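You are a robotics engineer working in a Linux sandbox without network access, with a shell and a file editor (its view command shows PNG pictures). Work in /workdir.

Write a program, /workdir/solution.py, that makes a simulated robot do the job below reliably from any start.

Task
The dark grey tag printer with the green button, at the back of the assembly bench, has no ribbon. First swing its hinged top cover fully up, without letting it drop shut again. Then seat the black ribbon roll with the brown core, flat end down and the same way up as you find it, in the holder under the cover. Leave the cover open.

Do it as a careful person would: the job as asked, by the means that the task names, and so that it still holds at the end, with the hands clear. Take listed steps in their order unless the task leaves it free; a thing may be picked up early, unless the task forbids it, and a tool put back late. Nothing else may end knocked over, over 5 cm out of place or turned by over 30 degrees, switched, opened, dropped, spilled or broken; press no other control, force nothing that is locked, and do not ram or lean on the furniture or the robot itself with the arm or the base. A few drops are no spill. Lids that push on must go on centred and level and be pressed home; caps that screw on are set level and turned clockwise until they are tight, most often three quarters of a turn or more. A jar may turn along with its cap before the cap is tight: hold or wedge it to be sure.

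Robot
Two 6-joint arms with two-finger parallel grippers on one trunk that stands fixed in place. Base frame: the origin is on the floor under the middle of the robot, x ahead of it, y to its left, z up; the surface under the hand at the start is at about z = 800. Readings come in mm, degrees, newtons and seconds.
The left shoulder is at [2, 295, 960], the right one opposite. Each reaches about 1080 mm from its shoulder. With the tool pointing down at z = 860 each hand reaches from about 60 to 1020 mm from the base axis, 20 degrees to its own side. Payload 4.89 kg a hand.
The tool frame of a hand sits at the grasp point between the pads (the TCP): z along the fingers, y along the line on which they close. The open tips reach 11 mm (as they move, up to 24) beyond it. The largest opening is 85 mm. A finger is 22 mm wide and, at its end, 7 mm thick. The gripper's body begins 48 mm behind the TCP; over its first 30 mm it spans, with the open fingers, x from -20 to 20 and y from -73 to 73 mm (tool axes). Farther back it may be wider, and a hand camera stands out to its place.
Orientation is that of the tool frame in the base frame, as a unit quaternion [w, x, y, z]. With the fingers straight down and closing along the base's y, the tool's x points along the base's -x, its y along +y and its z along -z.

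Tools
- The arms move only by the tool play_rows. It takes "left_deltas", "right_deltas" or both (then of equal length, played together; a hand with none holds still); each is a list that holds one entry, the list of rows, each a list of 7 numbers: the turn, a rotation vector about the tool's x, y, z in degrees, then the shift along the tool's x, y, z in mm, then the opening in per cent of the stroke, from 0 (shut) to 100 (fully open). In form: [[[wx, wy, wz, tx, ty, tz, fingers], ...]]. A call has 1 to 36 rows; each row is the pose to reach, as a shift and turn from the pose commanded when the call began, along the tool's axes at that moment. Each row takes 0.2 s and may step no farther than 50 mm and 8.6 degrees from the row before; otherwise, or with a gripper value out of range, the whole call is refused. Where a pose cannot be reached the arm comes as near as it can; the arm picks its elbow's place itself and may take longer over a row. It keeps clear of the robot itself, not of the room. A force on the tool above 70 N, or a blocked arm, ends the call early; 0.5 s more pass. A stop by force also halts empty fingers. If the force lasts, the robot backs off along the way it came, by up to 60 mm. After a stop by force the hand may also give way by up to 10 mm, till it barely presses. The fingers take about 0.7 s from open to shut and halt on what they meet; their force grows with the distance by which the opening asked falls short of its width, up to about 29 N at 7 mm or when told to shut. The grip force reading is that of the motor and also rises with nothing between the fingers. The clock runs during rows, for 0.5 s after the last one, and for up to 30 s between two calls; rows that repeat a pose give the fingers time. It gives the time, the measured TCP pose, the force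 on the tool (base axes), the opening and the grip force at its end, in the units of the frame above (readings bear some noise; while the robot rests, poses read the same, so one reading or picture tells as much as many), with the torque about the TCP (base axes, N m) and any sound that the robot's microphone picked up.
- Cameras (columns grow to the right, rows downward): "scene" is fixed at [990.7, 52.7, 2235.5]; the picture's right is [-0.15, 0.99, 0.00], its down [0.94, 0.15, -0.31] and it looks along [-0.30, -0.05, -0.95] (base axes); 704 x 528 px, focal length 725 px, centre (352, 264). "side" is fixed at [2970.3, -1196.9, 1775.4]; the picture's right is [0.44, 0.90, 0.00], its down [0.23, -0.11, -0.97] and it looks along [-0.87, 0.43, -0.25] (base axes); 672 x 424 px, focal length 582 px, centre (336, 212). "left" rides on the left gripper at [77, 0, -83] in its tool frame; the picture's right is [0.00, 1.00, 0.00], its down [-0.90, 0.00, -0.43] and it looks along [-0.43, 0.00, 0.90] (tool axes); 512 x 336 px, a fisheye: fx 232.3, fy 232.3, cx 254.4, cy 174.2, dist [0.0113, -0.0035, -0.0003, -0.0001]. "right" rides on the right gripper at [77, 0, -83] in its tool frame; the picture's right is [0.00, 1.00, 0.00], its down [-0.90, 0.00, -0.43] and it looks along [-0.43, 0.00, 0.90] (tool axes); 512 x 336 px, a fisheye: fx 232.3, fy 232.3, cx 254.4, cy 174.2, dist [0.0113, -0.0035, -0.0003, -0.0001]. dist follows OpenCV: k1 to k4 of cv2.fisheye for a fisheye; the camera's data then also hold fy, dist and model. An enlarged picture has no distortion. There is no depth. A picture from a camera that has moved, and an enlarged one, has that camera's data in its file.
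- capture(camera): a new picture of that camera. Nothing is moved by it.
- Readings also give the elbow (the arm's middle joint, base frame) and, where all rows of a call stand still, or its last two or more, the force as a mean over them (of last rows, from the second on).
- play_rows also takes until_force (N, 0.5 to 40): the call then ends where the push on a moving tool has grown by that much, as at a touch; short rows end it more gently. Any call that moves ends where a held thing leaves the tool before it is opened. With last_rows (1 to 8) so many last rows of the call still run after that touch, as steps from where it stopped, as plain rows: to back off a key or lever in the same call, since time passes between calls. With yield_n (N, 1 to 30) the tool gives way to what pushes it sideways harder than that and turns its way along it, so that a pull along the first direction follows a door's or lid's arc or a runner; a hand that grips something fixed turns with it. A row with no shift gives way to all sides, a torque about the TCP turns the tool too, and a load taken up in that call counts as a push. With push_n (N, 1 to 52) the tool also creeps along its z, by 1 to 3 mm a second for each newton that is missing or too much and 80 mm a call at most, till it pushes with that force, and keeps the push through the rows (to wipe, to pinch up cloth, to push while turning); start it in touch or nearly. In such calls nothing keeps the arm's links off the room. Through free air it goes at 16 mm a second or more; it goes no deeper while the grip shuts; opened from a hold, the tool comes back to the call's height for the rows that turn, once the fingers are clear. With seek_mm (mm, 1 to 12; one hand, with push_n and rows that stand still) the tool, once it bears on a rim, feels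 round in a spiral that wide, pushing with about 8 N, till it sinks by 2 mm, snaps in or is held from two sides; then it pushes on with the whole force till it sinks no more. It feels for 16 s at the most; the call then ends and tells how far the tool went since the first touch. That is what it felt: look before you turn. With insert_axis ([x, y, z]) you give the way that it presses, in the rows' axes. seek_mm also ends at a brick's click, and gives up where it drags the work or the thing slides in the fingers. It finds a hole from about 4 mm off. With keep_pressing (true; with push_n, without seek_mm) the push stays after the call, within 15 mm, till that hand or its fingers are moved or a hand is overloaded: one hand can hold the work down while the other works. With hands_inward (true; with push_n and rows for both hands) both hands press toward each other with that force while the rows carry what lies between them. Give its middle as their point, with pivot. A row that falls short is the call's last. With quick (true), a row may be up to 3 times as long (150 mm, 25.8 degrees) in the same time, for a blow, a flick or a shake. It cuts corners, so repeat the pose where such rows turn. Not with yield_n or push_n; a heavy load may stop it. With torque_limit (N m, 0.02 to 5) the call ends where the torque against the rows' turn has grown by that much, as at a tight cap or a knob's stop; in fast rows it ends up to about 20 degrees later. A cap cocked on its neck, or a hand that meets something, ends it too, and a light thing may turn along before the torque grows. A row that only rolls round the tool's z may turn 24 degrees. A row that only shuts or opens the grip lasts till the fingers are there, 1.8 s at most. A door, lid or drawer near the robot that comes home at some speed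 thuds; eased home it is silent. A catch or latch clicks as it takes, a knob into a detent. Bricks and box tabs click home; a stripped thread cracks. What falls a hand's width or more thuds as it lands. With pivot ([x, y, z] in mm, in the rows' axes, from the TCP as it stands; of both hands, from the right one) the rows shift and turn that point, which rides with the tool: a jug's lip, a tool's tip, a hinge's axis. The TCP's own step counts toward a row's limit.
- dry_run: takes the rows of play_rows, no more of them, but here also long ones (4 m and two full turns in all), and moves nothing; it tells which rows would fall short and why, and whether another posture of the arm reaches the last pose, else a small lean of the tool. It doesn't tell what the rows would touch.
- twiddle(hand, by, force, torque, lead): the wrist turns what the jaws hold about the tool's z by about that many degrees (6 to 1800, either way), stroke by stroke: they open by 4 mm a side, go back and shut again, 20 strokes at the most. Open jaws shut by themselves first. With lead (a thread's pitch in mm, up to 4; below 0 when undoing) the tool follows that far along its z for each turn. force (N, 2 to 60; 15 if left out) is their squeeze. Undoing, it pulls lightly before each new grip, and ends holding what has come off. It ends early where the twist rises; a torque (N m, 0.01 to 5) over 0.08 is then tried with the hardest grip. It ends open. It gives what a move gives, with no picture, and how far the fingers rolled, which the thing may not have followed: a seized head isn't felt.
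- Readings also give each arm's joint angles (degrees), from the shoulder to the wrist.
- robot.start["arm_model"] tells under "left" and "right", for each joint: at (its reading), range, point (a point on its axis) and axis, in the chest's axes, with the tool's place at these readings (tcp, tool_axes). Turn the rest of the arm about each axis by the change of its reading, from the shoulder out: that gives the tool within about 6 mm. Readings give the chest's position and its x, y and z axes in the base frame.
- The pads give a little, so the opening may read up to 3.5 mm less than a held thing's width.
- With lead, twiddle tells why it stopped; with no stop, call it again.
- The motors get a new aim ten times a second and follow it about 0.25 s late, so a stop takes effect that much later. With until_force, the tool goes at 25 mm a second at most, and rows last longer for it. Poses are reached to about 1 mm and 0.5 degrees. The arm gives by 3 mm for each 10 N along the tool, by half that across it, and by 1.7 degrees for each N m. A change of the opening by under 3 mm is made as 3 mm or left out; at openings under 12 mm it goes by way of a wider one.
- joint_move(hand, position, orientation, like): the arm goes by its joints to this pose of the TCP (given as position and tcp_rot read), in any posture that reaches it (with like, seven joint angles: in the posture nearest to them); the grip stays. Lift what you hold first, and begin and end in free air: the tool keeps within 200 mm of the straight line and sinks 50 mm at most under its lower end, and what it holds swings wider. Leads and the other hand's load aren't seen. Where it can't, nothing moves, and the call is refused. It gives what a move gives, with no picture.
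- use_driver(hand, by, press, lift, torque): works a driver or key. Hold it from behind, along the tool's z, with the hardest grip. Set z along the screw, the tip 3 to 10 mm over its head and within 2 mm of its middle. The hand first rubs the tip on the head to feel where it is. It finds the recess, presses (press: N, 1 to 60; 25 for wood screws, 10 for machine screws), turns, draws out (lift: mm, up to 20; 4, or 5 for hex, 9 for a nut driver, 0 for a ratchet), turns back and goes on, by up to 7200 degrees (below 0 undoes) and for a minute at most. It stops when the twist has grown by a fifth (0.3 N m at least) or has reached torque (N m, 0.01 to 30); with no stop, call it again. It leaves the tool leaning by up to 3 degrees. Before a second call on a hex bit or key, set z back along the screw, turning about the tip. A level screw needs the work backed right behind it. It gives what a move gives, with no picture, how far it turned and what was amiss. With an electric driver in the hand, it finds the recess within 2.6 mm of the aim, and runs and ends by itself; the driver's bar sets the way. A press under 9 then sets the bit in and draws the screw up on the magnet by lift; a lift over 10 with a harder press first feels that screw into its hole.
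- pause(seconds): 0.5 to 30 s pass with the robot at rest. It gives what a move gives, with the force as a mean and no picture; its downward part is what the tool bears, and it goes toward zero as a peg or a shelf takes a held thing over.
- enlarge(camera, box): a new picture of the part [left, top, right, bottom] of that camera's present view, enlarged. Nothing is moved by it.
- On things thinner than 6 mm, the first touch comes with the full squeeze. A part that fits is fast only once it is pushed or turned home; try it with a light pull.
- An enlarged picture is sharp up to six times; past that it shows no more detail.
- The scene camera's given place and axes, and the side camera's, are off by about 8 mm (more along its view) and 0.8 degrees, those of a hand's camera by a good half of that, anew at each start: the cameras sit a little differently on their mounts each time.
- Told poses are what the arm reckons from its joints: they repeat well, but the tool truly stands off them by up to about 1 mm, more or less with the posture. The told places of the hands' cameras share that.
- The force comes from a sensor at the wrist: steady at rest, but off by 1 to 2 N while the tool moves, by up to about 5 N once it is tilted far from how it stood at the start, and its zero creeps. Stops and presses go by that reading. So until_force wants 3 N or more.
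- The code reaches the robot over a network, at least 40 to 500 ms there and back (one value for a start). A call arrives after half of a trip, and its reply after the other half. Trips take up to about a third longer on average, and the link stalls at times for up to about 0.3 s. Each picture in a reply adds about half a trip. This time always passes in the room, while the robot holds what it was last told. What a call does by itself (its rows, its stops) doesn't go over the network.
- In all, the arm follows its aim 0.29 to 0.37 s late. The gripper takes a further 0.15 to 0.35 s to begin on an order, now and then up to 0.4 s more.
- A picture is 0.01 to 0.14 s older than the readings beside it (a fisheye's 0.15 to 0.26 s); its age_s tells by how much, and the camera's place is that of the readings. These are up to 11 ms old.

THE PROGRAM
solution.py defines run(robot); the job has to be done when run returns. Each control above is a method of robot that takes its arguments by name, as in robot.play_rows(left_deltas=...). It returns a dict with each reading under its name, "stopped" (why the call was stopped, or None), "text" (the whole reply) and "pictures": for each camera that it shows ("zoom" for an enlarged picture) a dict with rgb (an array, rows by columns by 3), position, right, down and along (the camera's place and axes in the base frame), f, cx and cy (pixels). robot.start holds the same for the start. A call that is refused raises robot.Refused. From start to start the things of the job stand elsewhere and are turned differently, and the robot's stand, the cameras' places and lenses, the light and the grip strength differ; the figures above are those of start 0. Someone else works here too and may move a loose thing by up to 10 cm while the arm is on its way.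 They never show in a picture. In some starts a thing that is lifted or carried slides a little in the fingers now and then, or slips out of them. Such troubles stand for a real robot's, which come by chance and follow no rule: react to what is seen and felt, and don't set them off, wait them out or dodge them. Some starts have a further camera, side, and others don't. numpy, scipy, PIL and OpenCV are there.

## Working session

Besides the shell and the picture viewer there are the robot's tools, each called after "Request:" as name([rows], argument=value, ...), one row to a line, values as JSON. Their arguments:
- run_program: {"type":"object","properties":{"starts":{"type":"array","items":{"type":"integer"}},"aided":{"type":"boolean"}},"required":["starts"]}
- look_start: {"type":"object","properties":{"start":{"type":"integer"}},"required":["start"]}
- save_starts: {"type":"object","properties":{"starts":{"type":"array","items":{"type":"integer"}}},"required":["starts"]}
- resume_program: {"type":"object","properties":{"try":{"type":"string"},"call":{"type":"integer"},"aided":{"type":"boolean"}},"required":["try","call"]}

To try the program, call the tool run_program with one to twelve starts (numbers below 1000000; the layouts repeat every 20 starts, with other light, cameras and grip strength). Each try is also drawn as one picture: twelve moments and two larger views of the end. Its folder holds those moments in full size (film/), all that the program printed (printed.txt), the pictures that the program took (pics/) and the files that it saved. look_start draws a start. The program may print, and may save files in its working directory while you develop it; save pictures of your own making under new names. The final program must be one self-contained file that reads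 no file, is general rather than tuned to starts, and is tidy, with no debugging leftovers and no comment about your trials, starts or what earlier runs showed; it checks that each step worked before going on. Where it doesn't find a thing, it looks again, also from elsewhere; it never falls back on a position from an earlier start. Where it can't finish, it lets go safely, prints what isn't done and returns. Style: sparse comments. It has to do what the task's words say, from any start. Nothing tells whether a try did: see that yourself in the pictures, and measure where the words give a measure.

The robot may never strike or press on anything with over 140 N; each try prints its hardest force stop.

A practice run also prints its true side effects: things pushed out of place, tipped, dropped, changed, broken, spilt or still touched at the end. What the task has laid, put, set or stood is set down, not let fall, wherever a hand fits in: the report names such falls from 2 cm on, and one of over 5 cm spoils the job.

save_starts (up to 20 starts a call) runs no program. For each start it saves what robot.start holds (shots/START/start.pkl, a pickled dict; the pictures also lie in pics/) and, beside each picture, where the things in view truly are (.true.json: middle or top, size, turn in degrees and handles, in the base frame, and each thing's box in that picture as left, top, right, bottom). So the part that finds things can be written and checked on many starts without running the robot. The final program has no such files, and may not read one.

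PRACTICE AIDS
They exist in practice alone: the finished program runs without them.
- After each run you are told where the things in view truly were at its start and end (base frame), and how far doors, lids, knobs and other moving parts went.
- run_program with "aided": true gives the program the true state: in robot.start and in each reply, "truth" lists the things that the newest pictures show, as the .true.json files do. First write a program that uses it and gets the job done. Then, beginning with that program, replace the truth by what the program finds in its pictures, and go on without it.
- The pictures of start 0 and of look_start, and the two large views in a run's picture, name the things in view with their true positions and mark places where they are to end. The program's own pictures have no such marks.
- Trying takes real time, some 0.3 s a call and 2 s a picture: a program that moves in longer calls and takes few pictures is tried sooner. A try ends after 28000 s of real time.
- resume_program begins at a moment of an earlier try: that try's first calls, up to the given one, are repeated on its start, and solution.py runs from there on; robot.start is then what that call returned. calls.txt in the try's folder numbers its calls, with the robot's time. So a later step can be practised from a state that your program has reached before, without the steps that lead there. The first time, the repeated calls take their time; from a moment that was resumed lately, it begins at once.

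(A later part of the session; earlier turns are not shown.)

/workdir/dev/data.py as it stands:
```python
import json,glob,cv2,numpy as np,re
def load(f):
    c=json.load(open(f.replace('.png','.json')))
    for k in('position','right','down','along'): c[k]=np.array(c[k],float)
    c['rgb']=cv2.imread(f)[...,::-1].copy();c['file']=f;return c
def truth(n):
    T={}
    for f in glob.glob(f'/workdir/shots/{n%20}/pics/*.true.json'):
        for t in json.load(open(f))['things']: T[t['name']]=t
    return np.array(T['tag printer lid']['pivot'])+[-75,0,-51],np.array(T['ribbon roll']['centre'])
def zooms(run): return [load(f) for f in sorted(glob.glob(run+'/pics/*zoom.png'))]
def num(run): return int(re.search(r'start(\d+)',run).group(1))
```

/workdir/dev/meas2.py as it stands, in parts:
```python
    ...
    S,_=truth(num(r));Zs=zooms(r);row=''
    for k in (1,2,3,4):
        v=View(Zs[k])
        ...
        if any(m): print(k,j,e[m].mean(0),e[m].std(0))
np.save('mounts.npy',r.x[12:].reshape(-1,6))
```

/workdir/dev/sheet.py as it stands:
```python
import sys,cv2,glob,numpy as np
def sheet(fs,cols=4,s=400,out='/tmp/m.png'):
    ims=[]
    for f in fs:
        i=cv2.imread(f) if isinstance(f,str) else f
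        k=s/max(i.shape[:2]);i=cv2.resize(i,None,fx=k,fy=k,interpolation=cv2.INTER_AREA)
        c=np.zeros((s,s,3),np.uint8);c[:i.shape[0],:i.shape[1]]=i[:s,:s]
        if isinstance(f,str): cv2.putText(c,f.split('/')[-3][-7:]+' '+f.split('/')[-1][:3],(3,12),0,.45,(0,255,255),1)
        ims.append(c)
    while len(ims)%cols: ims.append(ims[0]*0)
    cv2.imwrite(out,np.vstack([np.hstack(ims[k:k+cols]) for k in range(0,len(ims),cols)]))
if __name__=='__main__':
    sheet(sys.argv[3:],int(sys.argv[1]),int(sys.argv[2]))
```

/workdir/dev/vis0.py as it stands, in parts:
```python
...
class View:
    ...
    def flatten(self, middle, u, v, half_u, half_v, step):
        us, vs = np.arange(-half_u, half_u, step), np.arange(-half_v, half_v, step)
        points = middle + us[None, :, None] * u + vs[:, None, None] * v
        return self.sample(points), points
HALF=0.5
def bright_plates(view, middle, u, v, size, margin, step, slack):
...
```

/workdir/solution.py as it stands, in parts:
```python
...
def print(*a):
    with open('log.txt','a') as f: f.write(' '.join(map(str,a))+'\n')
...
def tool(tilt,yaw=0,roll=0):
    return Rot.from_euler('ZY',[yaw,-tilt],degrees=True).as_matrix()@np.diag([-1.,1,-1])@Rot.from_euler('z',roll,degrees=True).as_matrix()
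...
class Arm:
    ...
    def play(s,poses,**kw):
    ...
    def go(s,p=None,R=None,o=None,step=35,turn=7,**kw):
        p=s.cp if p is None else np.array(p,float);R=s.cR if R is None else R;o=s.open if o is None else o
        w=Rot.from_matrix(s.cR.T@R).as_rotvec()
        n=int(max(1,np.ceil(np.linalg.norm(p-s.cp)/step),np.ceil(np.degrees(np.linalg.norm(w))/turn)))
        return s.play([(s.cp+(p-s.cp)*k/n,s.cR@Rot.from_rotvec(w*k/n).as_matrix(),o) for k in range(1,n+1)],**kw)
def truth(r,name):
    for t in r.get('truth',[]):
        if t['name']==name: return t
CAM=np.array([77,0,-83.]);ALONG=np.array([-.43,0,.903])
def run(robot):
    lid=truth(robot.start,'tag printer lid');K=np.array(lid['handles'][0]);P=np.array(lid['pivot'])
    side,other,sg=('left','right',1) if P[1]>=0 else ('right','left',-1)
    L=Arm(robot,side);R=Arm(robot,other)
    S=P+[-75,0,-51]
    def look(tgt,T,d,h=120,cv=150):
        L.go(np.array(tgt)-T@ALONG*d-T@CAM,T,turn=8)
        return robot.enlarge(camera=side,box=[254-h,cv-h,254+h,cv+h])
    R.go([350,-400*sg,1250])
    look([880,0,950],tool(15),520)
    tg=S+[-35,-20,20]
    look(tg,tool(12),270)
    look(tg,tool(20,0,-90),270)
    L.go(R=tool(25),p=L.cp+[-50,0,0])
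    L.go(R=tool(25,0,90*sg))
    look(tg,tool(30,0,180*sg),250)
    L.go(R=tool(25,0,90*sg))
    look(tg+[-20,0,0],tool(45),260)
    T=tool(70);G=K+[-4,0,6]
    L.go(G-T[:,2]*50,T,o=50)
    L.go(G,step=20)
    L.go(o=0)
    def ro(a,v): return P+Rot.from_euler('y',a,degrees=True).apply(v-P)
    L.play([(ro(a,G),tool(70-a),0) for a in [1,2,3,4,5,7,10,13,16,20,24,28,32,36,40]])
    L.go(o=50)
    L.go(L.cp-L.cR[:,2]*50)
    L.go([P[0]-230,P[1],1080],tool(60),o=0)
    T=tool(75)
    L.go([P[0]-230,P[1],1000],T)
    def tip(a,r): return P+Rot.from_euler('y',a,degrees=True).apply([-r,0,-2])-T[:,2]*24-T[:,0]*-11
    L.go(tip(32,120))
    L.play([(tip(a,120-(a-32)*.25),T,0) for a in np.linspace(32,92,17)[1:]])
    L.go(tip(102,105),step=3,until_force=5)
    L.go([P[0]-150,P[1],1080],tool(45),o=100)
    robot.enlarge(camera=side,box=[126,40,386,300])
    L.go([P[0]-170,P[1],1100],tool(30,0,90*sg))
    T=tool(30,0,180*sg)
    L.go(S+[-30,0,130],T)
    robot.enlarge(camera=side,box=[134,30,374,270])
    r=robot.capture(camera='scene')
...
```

```bash
cd /workdir/dev; python3 - <<'EOF'
s=open('../solution.py').read()
head=s[:s.index('CAM=np.array')]
body='''
CAM=np.array([77,0,-83.]);ALONG=np.array([-.43,0,.903])
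def run(robot):
    lid=truth(robot.start,'tag printer lid');K=np.array(lid['handles'][0]);P=np.array(lid['pivot'])
    side,other,sg=('left','right',1) if P[1]>=0 else ('right','left',-1)
    robot.enlarge(camera='scene',box=[0,0,352,264])
    L=Arm(robot,side);R=Arm(robot,other)
    S=P+[-75,0,-51]
    def shot(h=120,cv=150):
        robot.pause(seconds=0.6);return robot.enlarge(camera=side,box=[254-h,max(0,cv-h),254+h,min(336,cv+h)])
    def look(tgt,T,d,h=120,cv=150):
        L.go(np.array(tgt)-T@ALONG*d-T@CAM,T,turn=8);shot(h,cv)
    R.go([330,-600*sg,1250])
    look([880,0,950],tool(15),520,250,170)
    tg=S+[-35,-20,20]
    look(tg,tool(12),400,80)
    look(tg,tool(12),270)
    look(tg,tool(20,0,-90),270)
    look(tg,tool(20,0,-90),380,90)
    L.go(R=tool(25),p=L.cp+[-50,0,-50])
    L.go(R=tool(25,0,90*sg))
    look(tg+[0,-20,0],tool(35,0,180*sg),250)
    look(tg+[0,-20,0],tool(55,0,180*sg),330,100)
    L.go(R=tool(40,0,90*sg))
    look(tg+[-20,0,0],tool(30),260)
    look(tg+[-40,0,-10],tool(35),210)
    T=tool(70);G=K+[-4,0,6]
    L.go(G-T[:,2]*90,T,o=50)
    L.go(G,step=20)
    L.go(o=0)
    def ro(a,v): return P+Rot.from_euler('y',a,degrees=True).apply(v-P)
    L.play([(ro(a,G),tool(70-a),0) for a in [1,2,3,4,5,7,10,13,16,20,24,28,32,36,40]])
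    L.go(o=100)
    L.go(L.cp-L.cR[:,2]*50)
    L.go([P[0]-230,P[1],1100],tool(45));shot()
    L.go([P[0]-230,P[1],1060],tool(60));shot()
    T=tool(75)
    L.go([P[0]-230,P[1],1000],T,o=0)
    def tip(a,r): return P+Rot.from_euler('y',a,degrees=True).apply([-r,0,-2])-T[:,2]*24-T[:,0]*-11
    L.go(tip(32,120))
    L.play([(tip(a,120-(a-32)*.25),T,0) for a in np.linspace(32,92,17)[1:]])
    L.go(tip(102,105),step=3,until_force=5)
    L.go([P[0]-160,P[1],1100],tool(40),o=100);shot()
    look(S,tool(15),250)
    L.go([P[0]-170,P[1],1100],tool(30,0,90*sg))
    look(S,tool(25,0,90*sg),280)
    T=tool(30,0,180*sg)
    L.go(S+[-80,0,190],T)
    L.go(S+[-30,0,130],T);shot()
    L.go(S+[-4,0,80],T);shot()
    L.go(S+[-80,0,190],T)
    r=robot.dry_run(**{side+'_deltas':[[[0,0,0,0,0,100,100],[0,0,0,0,0,400,100]]]});print({k:v for k,v in r.items() if k!='truth'})
    r=robot.dry_run(**{side+'_deltas':[[[0,0,0,0,0,-100,100]]]});print({k:v for k,v in r.items() if k!='truth'})
    L.go([450,300*sg,1250],tool(75,0,170*sg))
'''
open('../solution.py','w').write(head+body)
EOF
```

```text
(no output)
```

Request:
run_program(starts=[43,46,48,57], aided=true)

```text
start 43: the program ran to its end; ended at 119 s after 69 calls; force stops 0; side effects: none; picture: runs/007_start43/film.png
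truly, at the start (base frame, mm): tag printer lid middle [891.0, 25.0, 952.0], turned to -0.0 degrees (shut 0.0, open 100.0); ribbon roll middle [336.0, -210.0, 820.0], turned -55.0 degrees; loaded housing middle [527.0, 185.0, 811.0], turned -90.0 degrees; circuit board middle [527.0, 185.0, 810.0], turned -90.0 degrees; sensor middle [517.0, 55.0, 812.0], turned -90.0 degrees; loaded housing middle [607.0, 185.0, 811.0], turned -87.0 degrees; circuit board middle [607.0, 185.0, 810.0], turned -87.0 degrees; sensor middle [587.0, 55.0, 812.0], turned -94.0 degrees; cover middle [531.0, 327.0, 805.0], turned -89.0 degrees
truly, at the end (base frame, mm): tag printer lid middle [982.0, 25.0, 1032.0], turned to 100.0 degrees (shut 0.0, open 100.0); ribbon roll middle [336.0, -210.0, 820.0], turned -55.0 degrees; tag printer ribbon seat top [895.0, 25.0, 903.0], turned -90.0 degrees
truly, parts that move: tag printer lid turns from 0 (shut) to 100 (open) degrees: -0 at the start, -0 to 100 on the way, 100 at the end; tag printer print button slides from 0 (shut) to 5 (open) mm: -0 at the start, -0 to -0 on the way, -0 at the end; tag printer power switch turns from 0 (shut) to 90 (open) degrees: 0 at the start, 0 to 0 on the way, 0 at the end; counting scale tare button slides from 0 (shut) to 5 (open) mm: -0 at the start, -0 to -0 on the way, -0 at the end; control unit lid turns from 0 (shut) to 110 (open) degrees: -0 at the start, -0 to -0 on the way, -0 at the end; screwdriver charger power switch turns from 0 (shut) to 90 (open) degrees: 0 at the start, 0 to 0 on the way, 0 at the end; counting scale pan slides from -1 (shut) to 9 (open) mm: -0 at the start, -0 to -0 on the way, -0 at the end; counting scale power switch turns from 0 (shut) to 90 (open) degrees: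 0 at the start, 0 to 0 on the way, 0 at the end

start 46: the program ran to its end; ended at 98 s after 69 calls; force stops 0; side effects: none; picture: runs/007_start46/film.png
truly, at the start (base frame, mm): tag printer lid middle [841.0, -25.0, 952.0], turned to -0.0 degrees (shut 0.0, open 100.0); ribbon roll middle [343.0, -117.0, 820.0], turned -1.0 degrees; loaded housing middle [514.0, 135.0, 811.0], turned -90.0 degrees; circuit board middle [514.0, 135.0, 810.0], turned -90.0 degrees; sensor middle [504.0, 5.0, 812.0], turned -90.0 degrees; loaded housing middle [594.0, 135.0, 811.0], turned -87.0 degrees; circuit board middle [594.0, 135.0, 810.0], turned -87.0 degrees; sensor middle [574.0, 5.0, 812.0], turned -94.0 degrees; cover middle [518.0, 277.0, 805.0], turned -89.0 degrees; tray middle [554.0, 275.0, 811.0], turned -91.0 degrees; counting scale tare button middle [717.0, 155.0, 852.0], slid to -0.0 (shut 0.0, open 5.0); cover middle [591.0, 273.0, 805.0], turned -89.0 degrees
truly, at the end (base frame, mm): tag printer lid middle [932.0, -25.0, 1032.0], turned to 100.0 degrees (shut 0.0, open 100.0); ribbon roll middle [343.0, -117.0, 820.0], turned -1.0 degrees; tag printer ribbon seat top [845.0, -25.0, 903.0], turned -90.0 degrees; control unit lid middle [538.0, -310.0, 832.0], turned to -0.0 degrees (shut 0.0, open 110.0); control unit screw middle [542.0, -206.0, 841.0], slid to 0.0 (shut 0.0, open 6.0); control unit lid middle [538.0, -160.0, 832.0], turned to -0.0 degrees (shut 0.0, open 110.0); control unit middle [539.0, -310.0, 815.0], turned -93.0 degrees
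truly, parts that move: tag printer lid turns from 0 (shut) to 100 (open) degrees: -0 at the start, -0 to 100 on the way, 100 at the end; counting scale tare button slides from 0 (shut) to 5 (open) mm: -0 at the start, -0 to -0 on the way, -0 at the end; tag printer print button slides from 0 (shut) to 5 (open) mm: -0 at the start, -0 to -0 on the way, -0 at the end; screwdriver direction switch slides from 0 (shut) to 10 (open) mm: -0 at the start, -0 to -0 on the way, -0 at the end; tag printer power switch turns from 0 (shut) to 90 (open) degrees: 0 at the start, 0 to 0 on the way, 0 at the end; control unit lid turns from 0 (shut) to 110 (open) degrees: -0 at the start, -0 to -0 on the way, -0 at the end; control unit screw slides from 0 (shut) to 6 (open) mm: 0 at the start, 0 to 0 on the way, 0 at the end; screwdriver charger power switch turns from 0 (shut) to 90 (open) degrees: 0 at the start, 0 to 0 on the way, 0 at the end

start 48: the program ran to its end; ended at 97 s after 69 calls; force stops 0; side effects: none; picture: runs/007_start48/film.png
truly, at the start (base frame, mm): tag printer lid middle [941.0, 25.0, 952.0], turned to -0.0 degrees (shut 0.0, open 100.0); ribbon roll middle [407.0, -7.0, 820.0], turned 121.0 degrees
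truly, at the end (base frame, mm): tag printer lid middle [1032.0, 25.0, 1032.0], turned to 100.0 degrees (shut 0.0, open 100.0); ribbon roll middle [407.0, -7.0, 820.0], turned 121.0 degrees; tag printer ribbon seat top [945.0, 25.0, 903.0], turned -90.0 degrees
truly, parts that move: tag printer lid turns from 0 (shut) to 100 (open) degrees: -0 at the start, -0 to 100 on the way, 100 at the end; tag printer print button slides from 0 (shut) to 5 (open) mm: -0 at the start, -0 to -0 on the way, -0 at the end; tag printer power switch turns from 0 (shut) to 90 (open) degrees: 0 at the start, 0 to 0 on the way, 0 at the end; screwdriver direction switch slides from 0 (shut) to 10 (open) mm: -0 at the start, -0 to -0 on the way, -0 at the end; control unit screw slides from 0 (shut) to 6 (open) mm: 0 at the start, 0 to 0 on the way, 0 at the end; control unit lid turns from 0 (shut) to 110 (open) degrees: -0 at the start, -0 to -0 on the way, -0 at the end; counting scale tare button slides from 0 (shut) to 5 (open) mm: -0 at the start, -0 to -0 on the way, -0 at the end; screwdriver charger power switch turns from 0 (shut) to 90 (open) degrees: 0 at the start, 0 to 0 on the way, 0 at the end

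start 57: the program ran to its end; ended at 96 s after 69 calls; force stops 0; side effects: none; picture: runs/007_start57/film.png
truly, at the start (base frame, mm): tag printer lid middle [891.0, 75.0, 952.0], turned to -0.0 degrees (shut 0.0, open 100.0); ribbon roll middle [398.0, -182.0, 820.0], turned -82.0 degrees
truly, at the end (base frame, mm): tag printer lid middle [982.0, 75.0, 1032.0], turned to 100.0 degrees (shut 0.0, open 100.0); ribbon roll middle [398.0, -182.0, 820.0], turned -82.0 degrees; tag printer ribbon seat top [895.0, 75.0, 903.0], turned -90.0 degrees
truly, parts that move: tag printer lid turns from 0 (shut) to 100 (open) degrees: -0 at the start, -0 to 100 on the way, 100 at the end; screwdriver direction switch slides from 0 (shut) to 10 (open) mm: -0 at the start, -0 to -0 on the way, -0 at the end; tag printer print button slides from 0 (shut) to 5 (open) mm: -0 at the start, -0 to -0 on the way, -0 at the end; tag printer power switch turns from 0 (shut) to 90 (open) degrees: 0 at the start, 0 to 0 on the way, 0 at the end; counting scale tare button slides from 0 (shut) to 5 (open) mm: -0 at the start, -0 to -0 on the way, -0 at the end; control unit lid turns from 0 (shut) to 110 (open) degrees: -0 at the start, -0 to -0 on the way, -0 at the end; screwdriver charger power switch turns from 0 (shut) to 90 (open) degrees: 0 at the start, 0 to 0 on the way, 0 at the end; control unit screw slides from 0 (shut) to 6 (open) mm: 0 at the start, 0 to 6 on the way, 0 at the end
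```

```bash
cd /workdir/dev; tail -3 ../runs/007_start48/log.txt | head -2 | cut -c1-700; grep -h "out of reach\|heard" ../runs/007*/log.txt | cut -c1-200; python3 - <<'EOF'
s=open('meas2.py').read()
s=s.replace('006_*','007_*').replace('(1,2,3,4)','range(2,10)')
open('meas2.py','w').write(s)
EOF
python3 meas2.py; sed -i 's/^HALF=0.5/HALF=0.0/' vis0.py; python3 meas2.py | sed -n 5,11p;  sed -i 's/^HALF=0.0/HALF=0.5/' vis0.py; python3 sheet.py 6 290 ../runs/007_start48/pics/*zoom.png; cat $(ls ../runs/007_start48/pics/*zoom.json | sed -n 2p)
```

```text
{'stopped': None, 'text': 'left hand would fall short: row 2 (row 2: joint 3 at its end (1 is at the shoulder); short by 119.0 mm and 0.0 degrees; no clear posture reaches the last pose from here)', 'left hand would fall short': 'row 2 (row 2: joint 3 at its end (1 is at the shoulder); short by 119.0 mm and 0.0 degrees; no clear posture reaches the last pose from here)', 'pictures': {}}
{'stopped': None, 'text': 'every row is in reach', 'every row is in reach': '', 'pictures': {}}
left hand out of reach, approached as far as the arm can: row 3 (row 3: joint 3 at its end (1 is at the shoulder); short by 28.0 mm and 0.0 degrees)
{"position": [542.2, -0.2, 1346.8], "right": [-0.0028, 1.0, 0.001], "down": [0.7619, 0.0014, 0.6477], "along": [0.6477, 0.0026, -0.7619], "f": 119.4, "cx": 255.8, "cy": 255.8, "age_s": 0.242}  File "/workdir/dev/meas2.py", line 32
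    for k inrange(2,10):
          ^^^^^^^
SyntaxError: invalid syntax
  File "/workdir/dev/meas2.py", line 32
    for k inrange(2,10):
          ^^^^^^^
SyntaxError: invalid syntax
```

View /tmp/m.png

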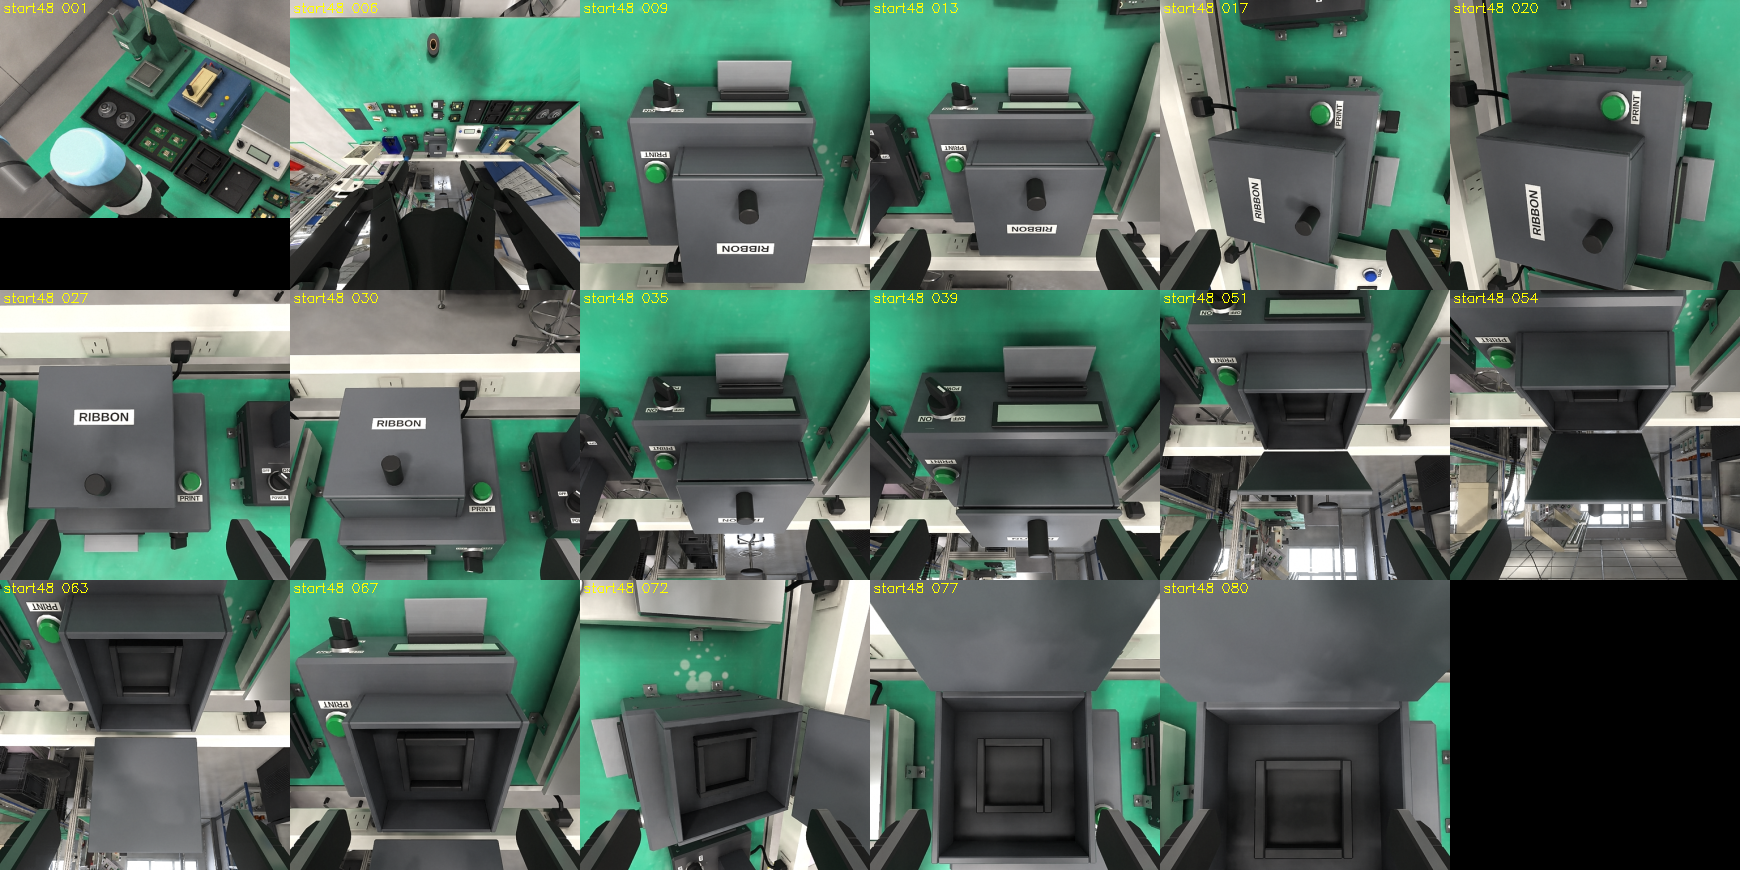

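```bash
cd /workdir/dev; sed -i 's/inrange/in range/' meas2.py; python3 meas2.py; sed -i 's/^HALF=0.5/HALF=0.0/' vis0.py; python3 meas2.py | sed -n 5,11p;  sed -i 's/^HALF=0.0/HALF=0.5/' vis0.py;  grep -h -B8 "out of reach" ../runs/007*/log.txt | head -3 | cut -c1-200
```

```text
start43 +++ +++ ++- ++- ++- ++- 0++ -++ 
start46 +++ +++ ++- ++- ++- ++- 0++ -++ 
start48 +++ +++ ++- ++- ++- ++- 0++ -++ 
start57 +++ +++ ++- ++- ++- ++- 0++ -++ 
[[  14.83   -0.54   52.03   60.3 ]
 [ -64.63  -95.66   -6.86   30.21]
 [-108.19    9.46  -30.75   90.43]]
[[-1.87 -1.85 -0.03 -0.41 -0.06 -0.11]
 [-2.24  1.85  7.58 -0.14  0.16  0.14]
 [ 1.95 -3.98  8.16 -0.23 -0.38 -0.06]
 [-1.41 -4.35  7.03  0.14  0.13 -0.07]]
2 0 [ 0.04 -0.08] [0.36 0.38]
2 1 [ 0.06 -0.06] [0.24 0.24]
2 2 [0.16 0.02] [0.27 0.37]
3 0 [-0.03  0.01] [0.43 0.51]
3 1 [-0.06  0.02] [0.32 0.33]
3 2 [-0.09 -0.05] [0.47 0.57]
4 0 [-0.01  0.05] [0.28 0.51]
4 1 [ 0.03 -0.08] [0.18 0.46]
5 0 [-0.07  0.06] [0.26 0.47]
5 1 [-0.03 -0.  ] [0.18 0.4 ]
6 0 [ 0.14 -0.02] [0.7  0.62]
6 1 [ 0.02 -0.01] [0.65 0.33]
7 0 [-0.04  0.04] [0.77 0.78]
7 1 [-0.08  0.01] [0.74 0.56]
8 1 [-0.1  -0.04] [0.27 0.31]
8 2 [-0.04  0.04] [0.25 0.51]
9 1 [0.13 0.09] [0.64 0.35]
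9 2 [-0.02 -0.  ] [0.39 0.47]
[[  14.79   -0.57   52.06   60.23]
 [ -64.61  -95.63   -6.83   30.21]
 [-108.16    9.47  -30.67   90.48]]
[[-1.55 -1.39 -0.04 -0.4  -0.06 -0.09]
 [-1.94  2.17  7.71 -0.14  0.16  0.13]
 [ 2.24 -3.57  8.24 -0.21 -0.38 -0.06]
 [-1.13 -3.92  7.05  0.15  0.14 -0.06]]
left_position: [836.9, -57.0, 1119.8]
left_tcp_rot: [-0.124, 0.697, -0.695, 0.125]
left_contact_force: [-0.8, 0.6, -0.9]
```

```bash
cd /workdir/dev; cat > meas3.py <<'EOF'
from data import *
from vis0 import *
import matplotlib; matplotlib.use('Agg'); import matplotlib.pyplot as plt
runs=sorted(glob.glob('/workdir/runs/007_*'));Ms=np.load('mounts.npy')
fig,ax=plt.subplots(2,3,figsize=(18,11))
r=runs[2];S,_=truth(num(r));Zs=zooms(r);S=S+[-.2,-.55,-.8]
def show(a,k,c,u,v,hu,hv,gain=1.5):
    im,P=View(Zs[k],Ms[2]).flatten(S+c,u,v,hu,hv,.2)
    cu,cv=np.dot(c,u),np.dot(c,v)
    a.imshow(np.clip(im*gain/255,0,1),extent=[cu-hu,cu+hu,cv-hv,cv+hv],origin='lower');a.set_title(f'{k} {c}');a.minorticks_on();a.grid(alpha=.3)
show(ax[0,0],6,np.array([0,0,53]),-Y,X,90,90)
show(ax[0,1],9,np.array([-55,0,60]),-Y,Z,30,30)
show(ax[0,2],9,np.array([-75,50,35]),-Y,Z,30,30)
show(ax[1,0],15,np.array([0,0,12]),-Y,X,50,50,2)
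show(ax[1,1],12,np.array([0,0,12]),-Y,X,50,50,2)
show(ax[1,2],15,np.array([0,0,47]),-Y,X,90,90)
plt.tight_layout();plt.savefig('/tmp/m.png',dpi=95)
EOF
python3 meas2.py >/dev/null; python3 meas3.py
```

```text
Traceback (most recent call last):
  File "/workdir/dev/meas3.py", line 3, in <module>
    import matplotlib; matplotlib.use('Agg'); import matplotlib.pyplot as plt
    ^^^^^^^^^^^^^^^^^
ModuleNotFoundError: No module named 'matplotlib'
```

View /tmp/m.png

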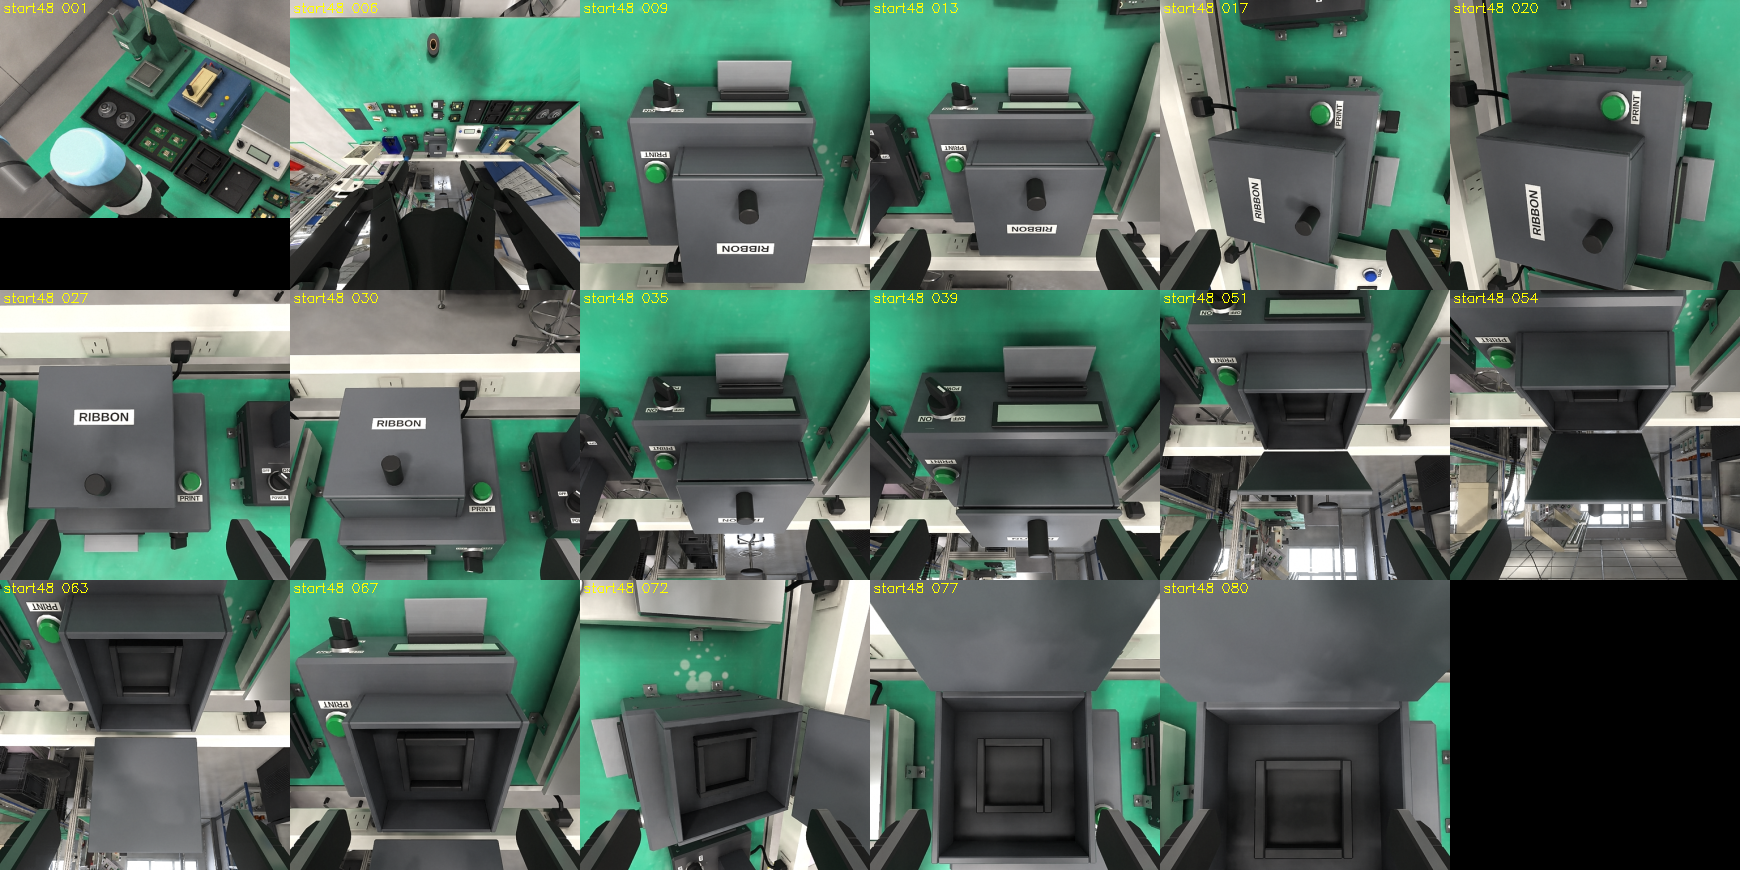

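```bash
cd /workdir/dev; cat > meas3.py <<'EOF'
from data import *
from vis0 import *
from sheet import sheet
runs=sorted(glob.glob('/workdir/runs/007_*'));Ms=np.load('mounts.npy')
r=runs[2];S,_=truth(num(r));Zs=zooms(r);S=S+[-.2,-.55,-.8]
ims=[]
def show(k,c,u,v,h,gain=1.5):
    st=h/250
    im,P=View(Zs[k],Ms[2]).flatten(S+c,u,v,h,h,st);im=np.clip(im*gain,0,255).astype(np.uint8)[...,::-1].copy()
    cu,cv=np.dot(c,u),np.dot(c,v)
    for t in range(-200,200,10):
        a=int((t-cu+h)/st);b=int((t-cv+h)/st)
        cv2.line(im,(a,242),(a,258),(0,255,255));cv2.line(im,(242,b),(258,b),(0,255,255))
        if t%20==0 or h<60: cv2.putText(im,str(t),(a-8,238),0,.35,(0,255,255));cv2.putText(im,str(t),(260,b+4),0,.35,(0,255,255))
    ims.append(im)
show(6,np.array([0,0,53]),-Y,X,90)
show(9,np.array([-55,0,60]),-Y,Z,30)
show(9,np.array([-75,60,35]),-Y,Z,30)
show(15,np.array([0,0,12]),-Y,X,50,2)
show(12,np.array([0,0,12]),-Y,X,50,2)
show(15,np.array([0,0,47]),-Y,X,90)
sheet(ims,3,500)
EOF
python3 meas3.py
```

```text
(no output)
```

View /tmp/m.png

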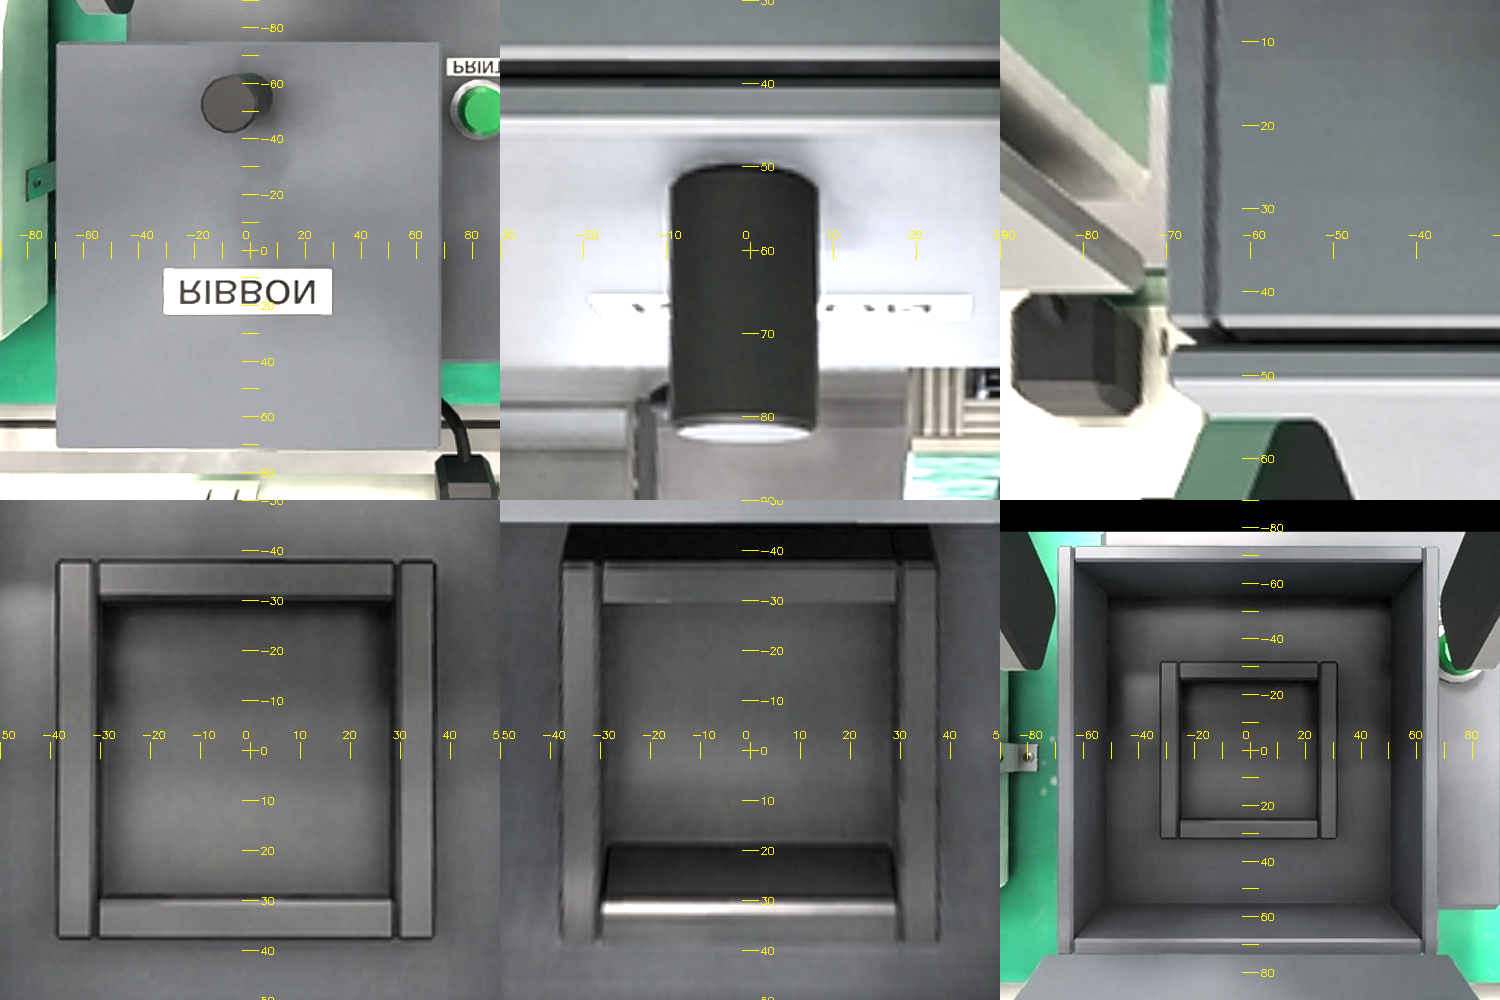

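```bash
cd /workdir; ls; ls dev runs; cat dev/vis0.py; cat dev/lib0.py; cat dev/data.py
```

```text
dev
pics
runs
shots
solution.py
start0
dev:
data.py
geo.py
kin.py
lib0.py
meas.py
meas2.py
meas3.py
mounts.npy
sheet.py
vis0.py

runs:
002_start0
003_start0
004_start0
004_start12
004_start5
004_start6
005_start0
005_start1
005_start13
005_start19
005_start2
005_start5
006_start0
006_start21
006_start22
006_start25
006_start27
006_start31
006_start32
006_start39
007_start43
007_start46
007_start48
007_start57
import cv2
import numpy as np
from scipy.optimize import least_squares
from scipy.spatial.transform import Rotation
X, Y, Z = np.eye(3)
def turn(vector):
    return Rotation.from_rotvec(np.radians(vector)).as_matrix()
class View:
    def __init__(self, picture, mount=np.zeros(6)):
        self.picture = picture
        self.rgb = picture["rgb"]
        axes = np.array([picture[k] for k in ("right", "down", "along")], float).T
        self.eye = np.array(picture["position"], float) + axes @ mount[:3]
        self.axes = axes @ turn(mount[3:])
        self.f = picture["f"]
        self.centre = np.array([picture["cx"], picture["cy"]]) - HALF
    def project(self, points):
        local = (points - self.eye) @ self.axes
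        return local[..., :2] / np.maximum(local[..., 2:], 1e-3) * self.f + self.centre
    def sample(self, points):
        return cv2.remap(self.rgb.astype(np.float32), self.project(points).astype(np.float32), None, cv2.INTER_LINEAR)
    def flatten(self, middle, u, v, half_u, half_v, step):
        us, vs = np.arange(-half_u, half_u, step), np.arange(-half_v, half_v, step)
        points = middle + us[None, :, None] * u + vs[:, None, None] * v
        return self.sample(points), points
HALF=0.5
def bright_plates(view, middle, u, v, size, margin, step, slack):
    image, points = view.flatten(middle, u, v, size[0] / 2 + margin, size[1] / 2 + margin, step)
    grey = cv2.GaussianBlur(image.mean(2), (0, 0), 0.8)
    found = []
    for level in range(50, 240, 10):
        contours, _ = cv2.findContours((grey > level).astype(np.uint8), cv2.RETR_LIST, cv2.CHAIN_APPROX_SIMPLE)
        for contour in contours:
            (cu, cv), (a, b), angle = cv2.minAreaRect(contour)
            if a < b: a, b, angle = b, a, angle + 90
            miss = np.abs((np.array([a, b]) + 0.5) * step - size)
            if np.all(miss < slack * np.array(size) + 1.5 * step + 0.5) and cv2.contourArea(cv2.convexHull(contour)) > 0.85 * a * b:
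                along = u * np.cos(np.radians(angle)) + v * np.sin(np.radians(angle))
                found.append((points[0, 0] + (cu * u + cv * v) * step, along * np.sign(along @ u), (np.array([a, b]) + 0.5) * step))
    return found
import numpy as np, cv2, pickle
from scipy.spatial.transform import Rotation as Rot
np.set_printoptions(precision=1,suppress=True,linewidth=160)
def tool(tilt,yaw=0,roll=0):
    return Rot.from_euler('ZY',[yaw,-tilt],degrees=True).as_matrix()@np.diag([-1.,1,-1])@Rot.from_euler('z',roll,degrees=True).as_matrix()
def quat(q): return Rot.from_quat([q[1],q[2],q[3],q[0]]).as_matrix()
class Arm:
    def __init__(s,robot,side):
        s.r=robot;s.side=side;s.take(robot.start);s.cp,s.cR=s.p,s.R;s.open=min(100,s.gap/.85)
    def take(s,r):
        s.last=r;s.p=np.array(r[s.side+'_position']);s.R=quat(r[s.side+'_tcp_rot']);s.gap=r[s.side+'_finger_gap']
        s.f=np.array(r[s.side+'_contact_force'])
    def play(s,poses,**kw):
        for i in range(0,len(poses),36):
            ch=poses[i:i+36]
            rows=[[*map(float,np.degrees(Rot.from_matrix(s.cR.T@R).as_rotvec())),*map(float,s.cR.T@(p-s.cp)),float(o)] for p,R,o in ch]
            r=s.r.play_rows(**{s.side+'_deltas':[rows]},**kw);s.take(r);s.open=ch[-1][2]
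            print('t',r['time'],s.side,s.p,'err',s.p-ch[-1][0],'F',s.f,'T',r[s.side+'_wrist_torque'],'gap',s.gap,r[s.side+'_gripper_force'],r['stopped'],{k:v for k,v in r.items() if 'sound' in k or 'heard' in k})
            if r['stopped'] or np.linalg.norm(s.p-ch[-1][0])>15:
                s.cp,s.cR=s.p,s.R;print(r['text']);return r
            s.cp,s.cR=np.array(ch[-1][0],float),ch[-1][1]
        return r
    def go(s,p=None,R=None,o=None,step=35,turn=7,**kw):
        p=s.cp if p is None else np.array(p,float);R=s.cR if R is None else R;o=s.open if o is None else o
        w=Rot.from_matrix(s.cR.T@R).as_rotvec()
        n=int(max(1,np.ceil(np.linalg.norm(p-s.cp)/step),np.ceil(np.degrees(np.linalg.norm(w))/turn)))
        return s.play([(s.cp+(p-s.cp)*k/n,s.cR@Rot.from_rotvec(w*k/n).as_matrix(),o) for k in range(1,n+1)],**kw)
def truth(r,name):
    for t in r.get('truth',[]):
        if t['name']==name: return t
import json,glob,cv2,numpy as np,re
def load(f):
    c=json.load(open(f.replace('.png','.json')))
    for k in('position','right','down','along'): c[k]=np.array(c[k],float)
    c['rgb']=cv2.imread(f)[...,::-1].copy();c['file']=f;return c
def truth(n):
    T={}
    for f in glob.glob(f'/workdir/shots/{n%20}/pics/*.true.json'):
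        for t in json.load(open(f))['things']: T[t['name']]=t
    return np.array(T['tag printer lid']['pivot'])+[-75,0,-51],np.array(T['ribbon roll']['centre'])
def zooms(run): return [load(f) for f in sorted(glob.glob(run+'/pics/*zoom.png'))]
def num(run): return int(re.search(r'start(\d+)',run).group(1))
```

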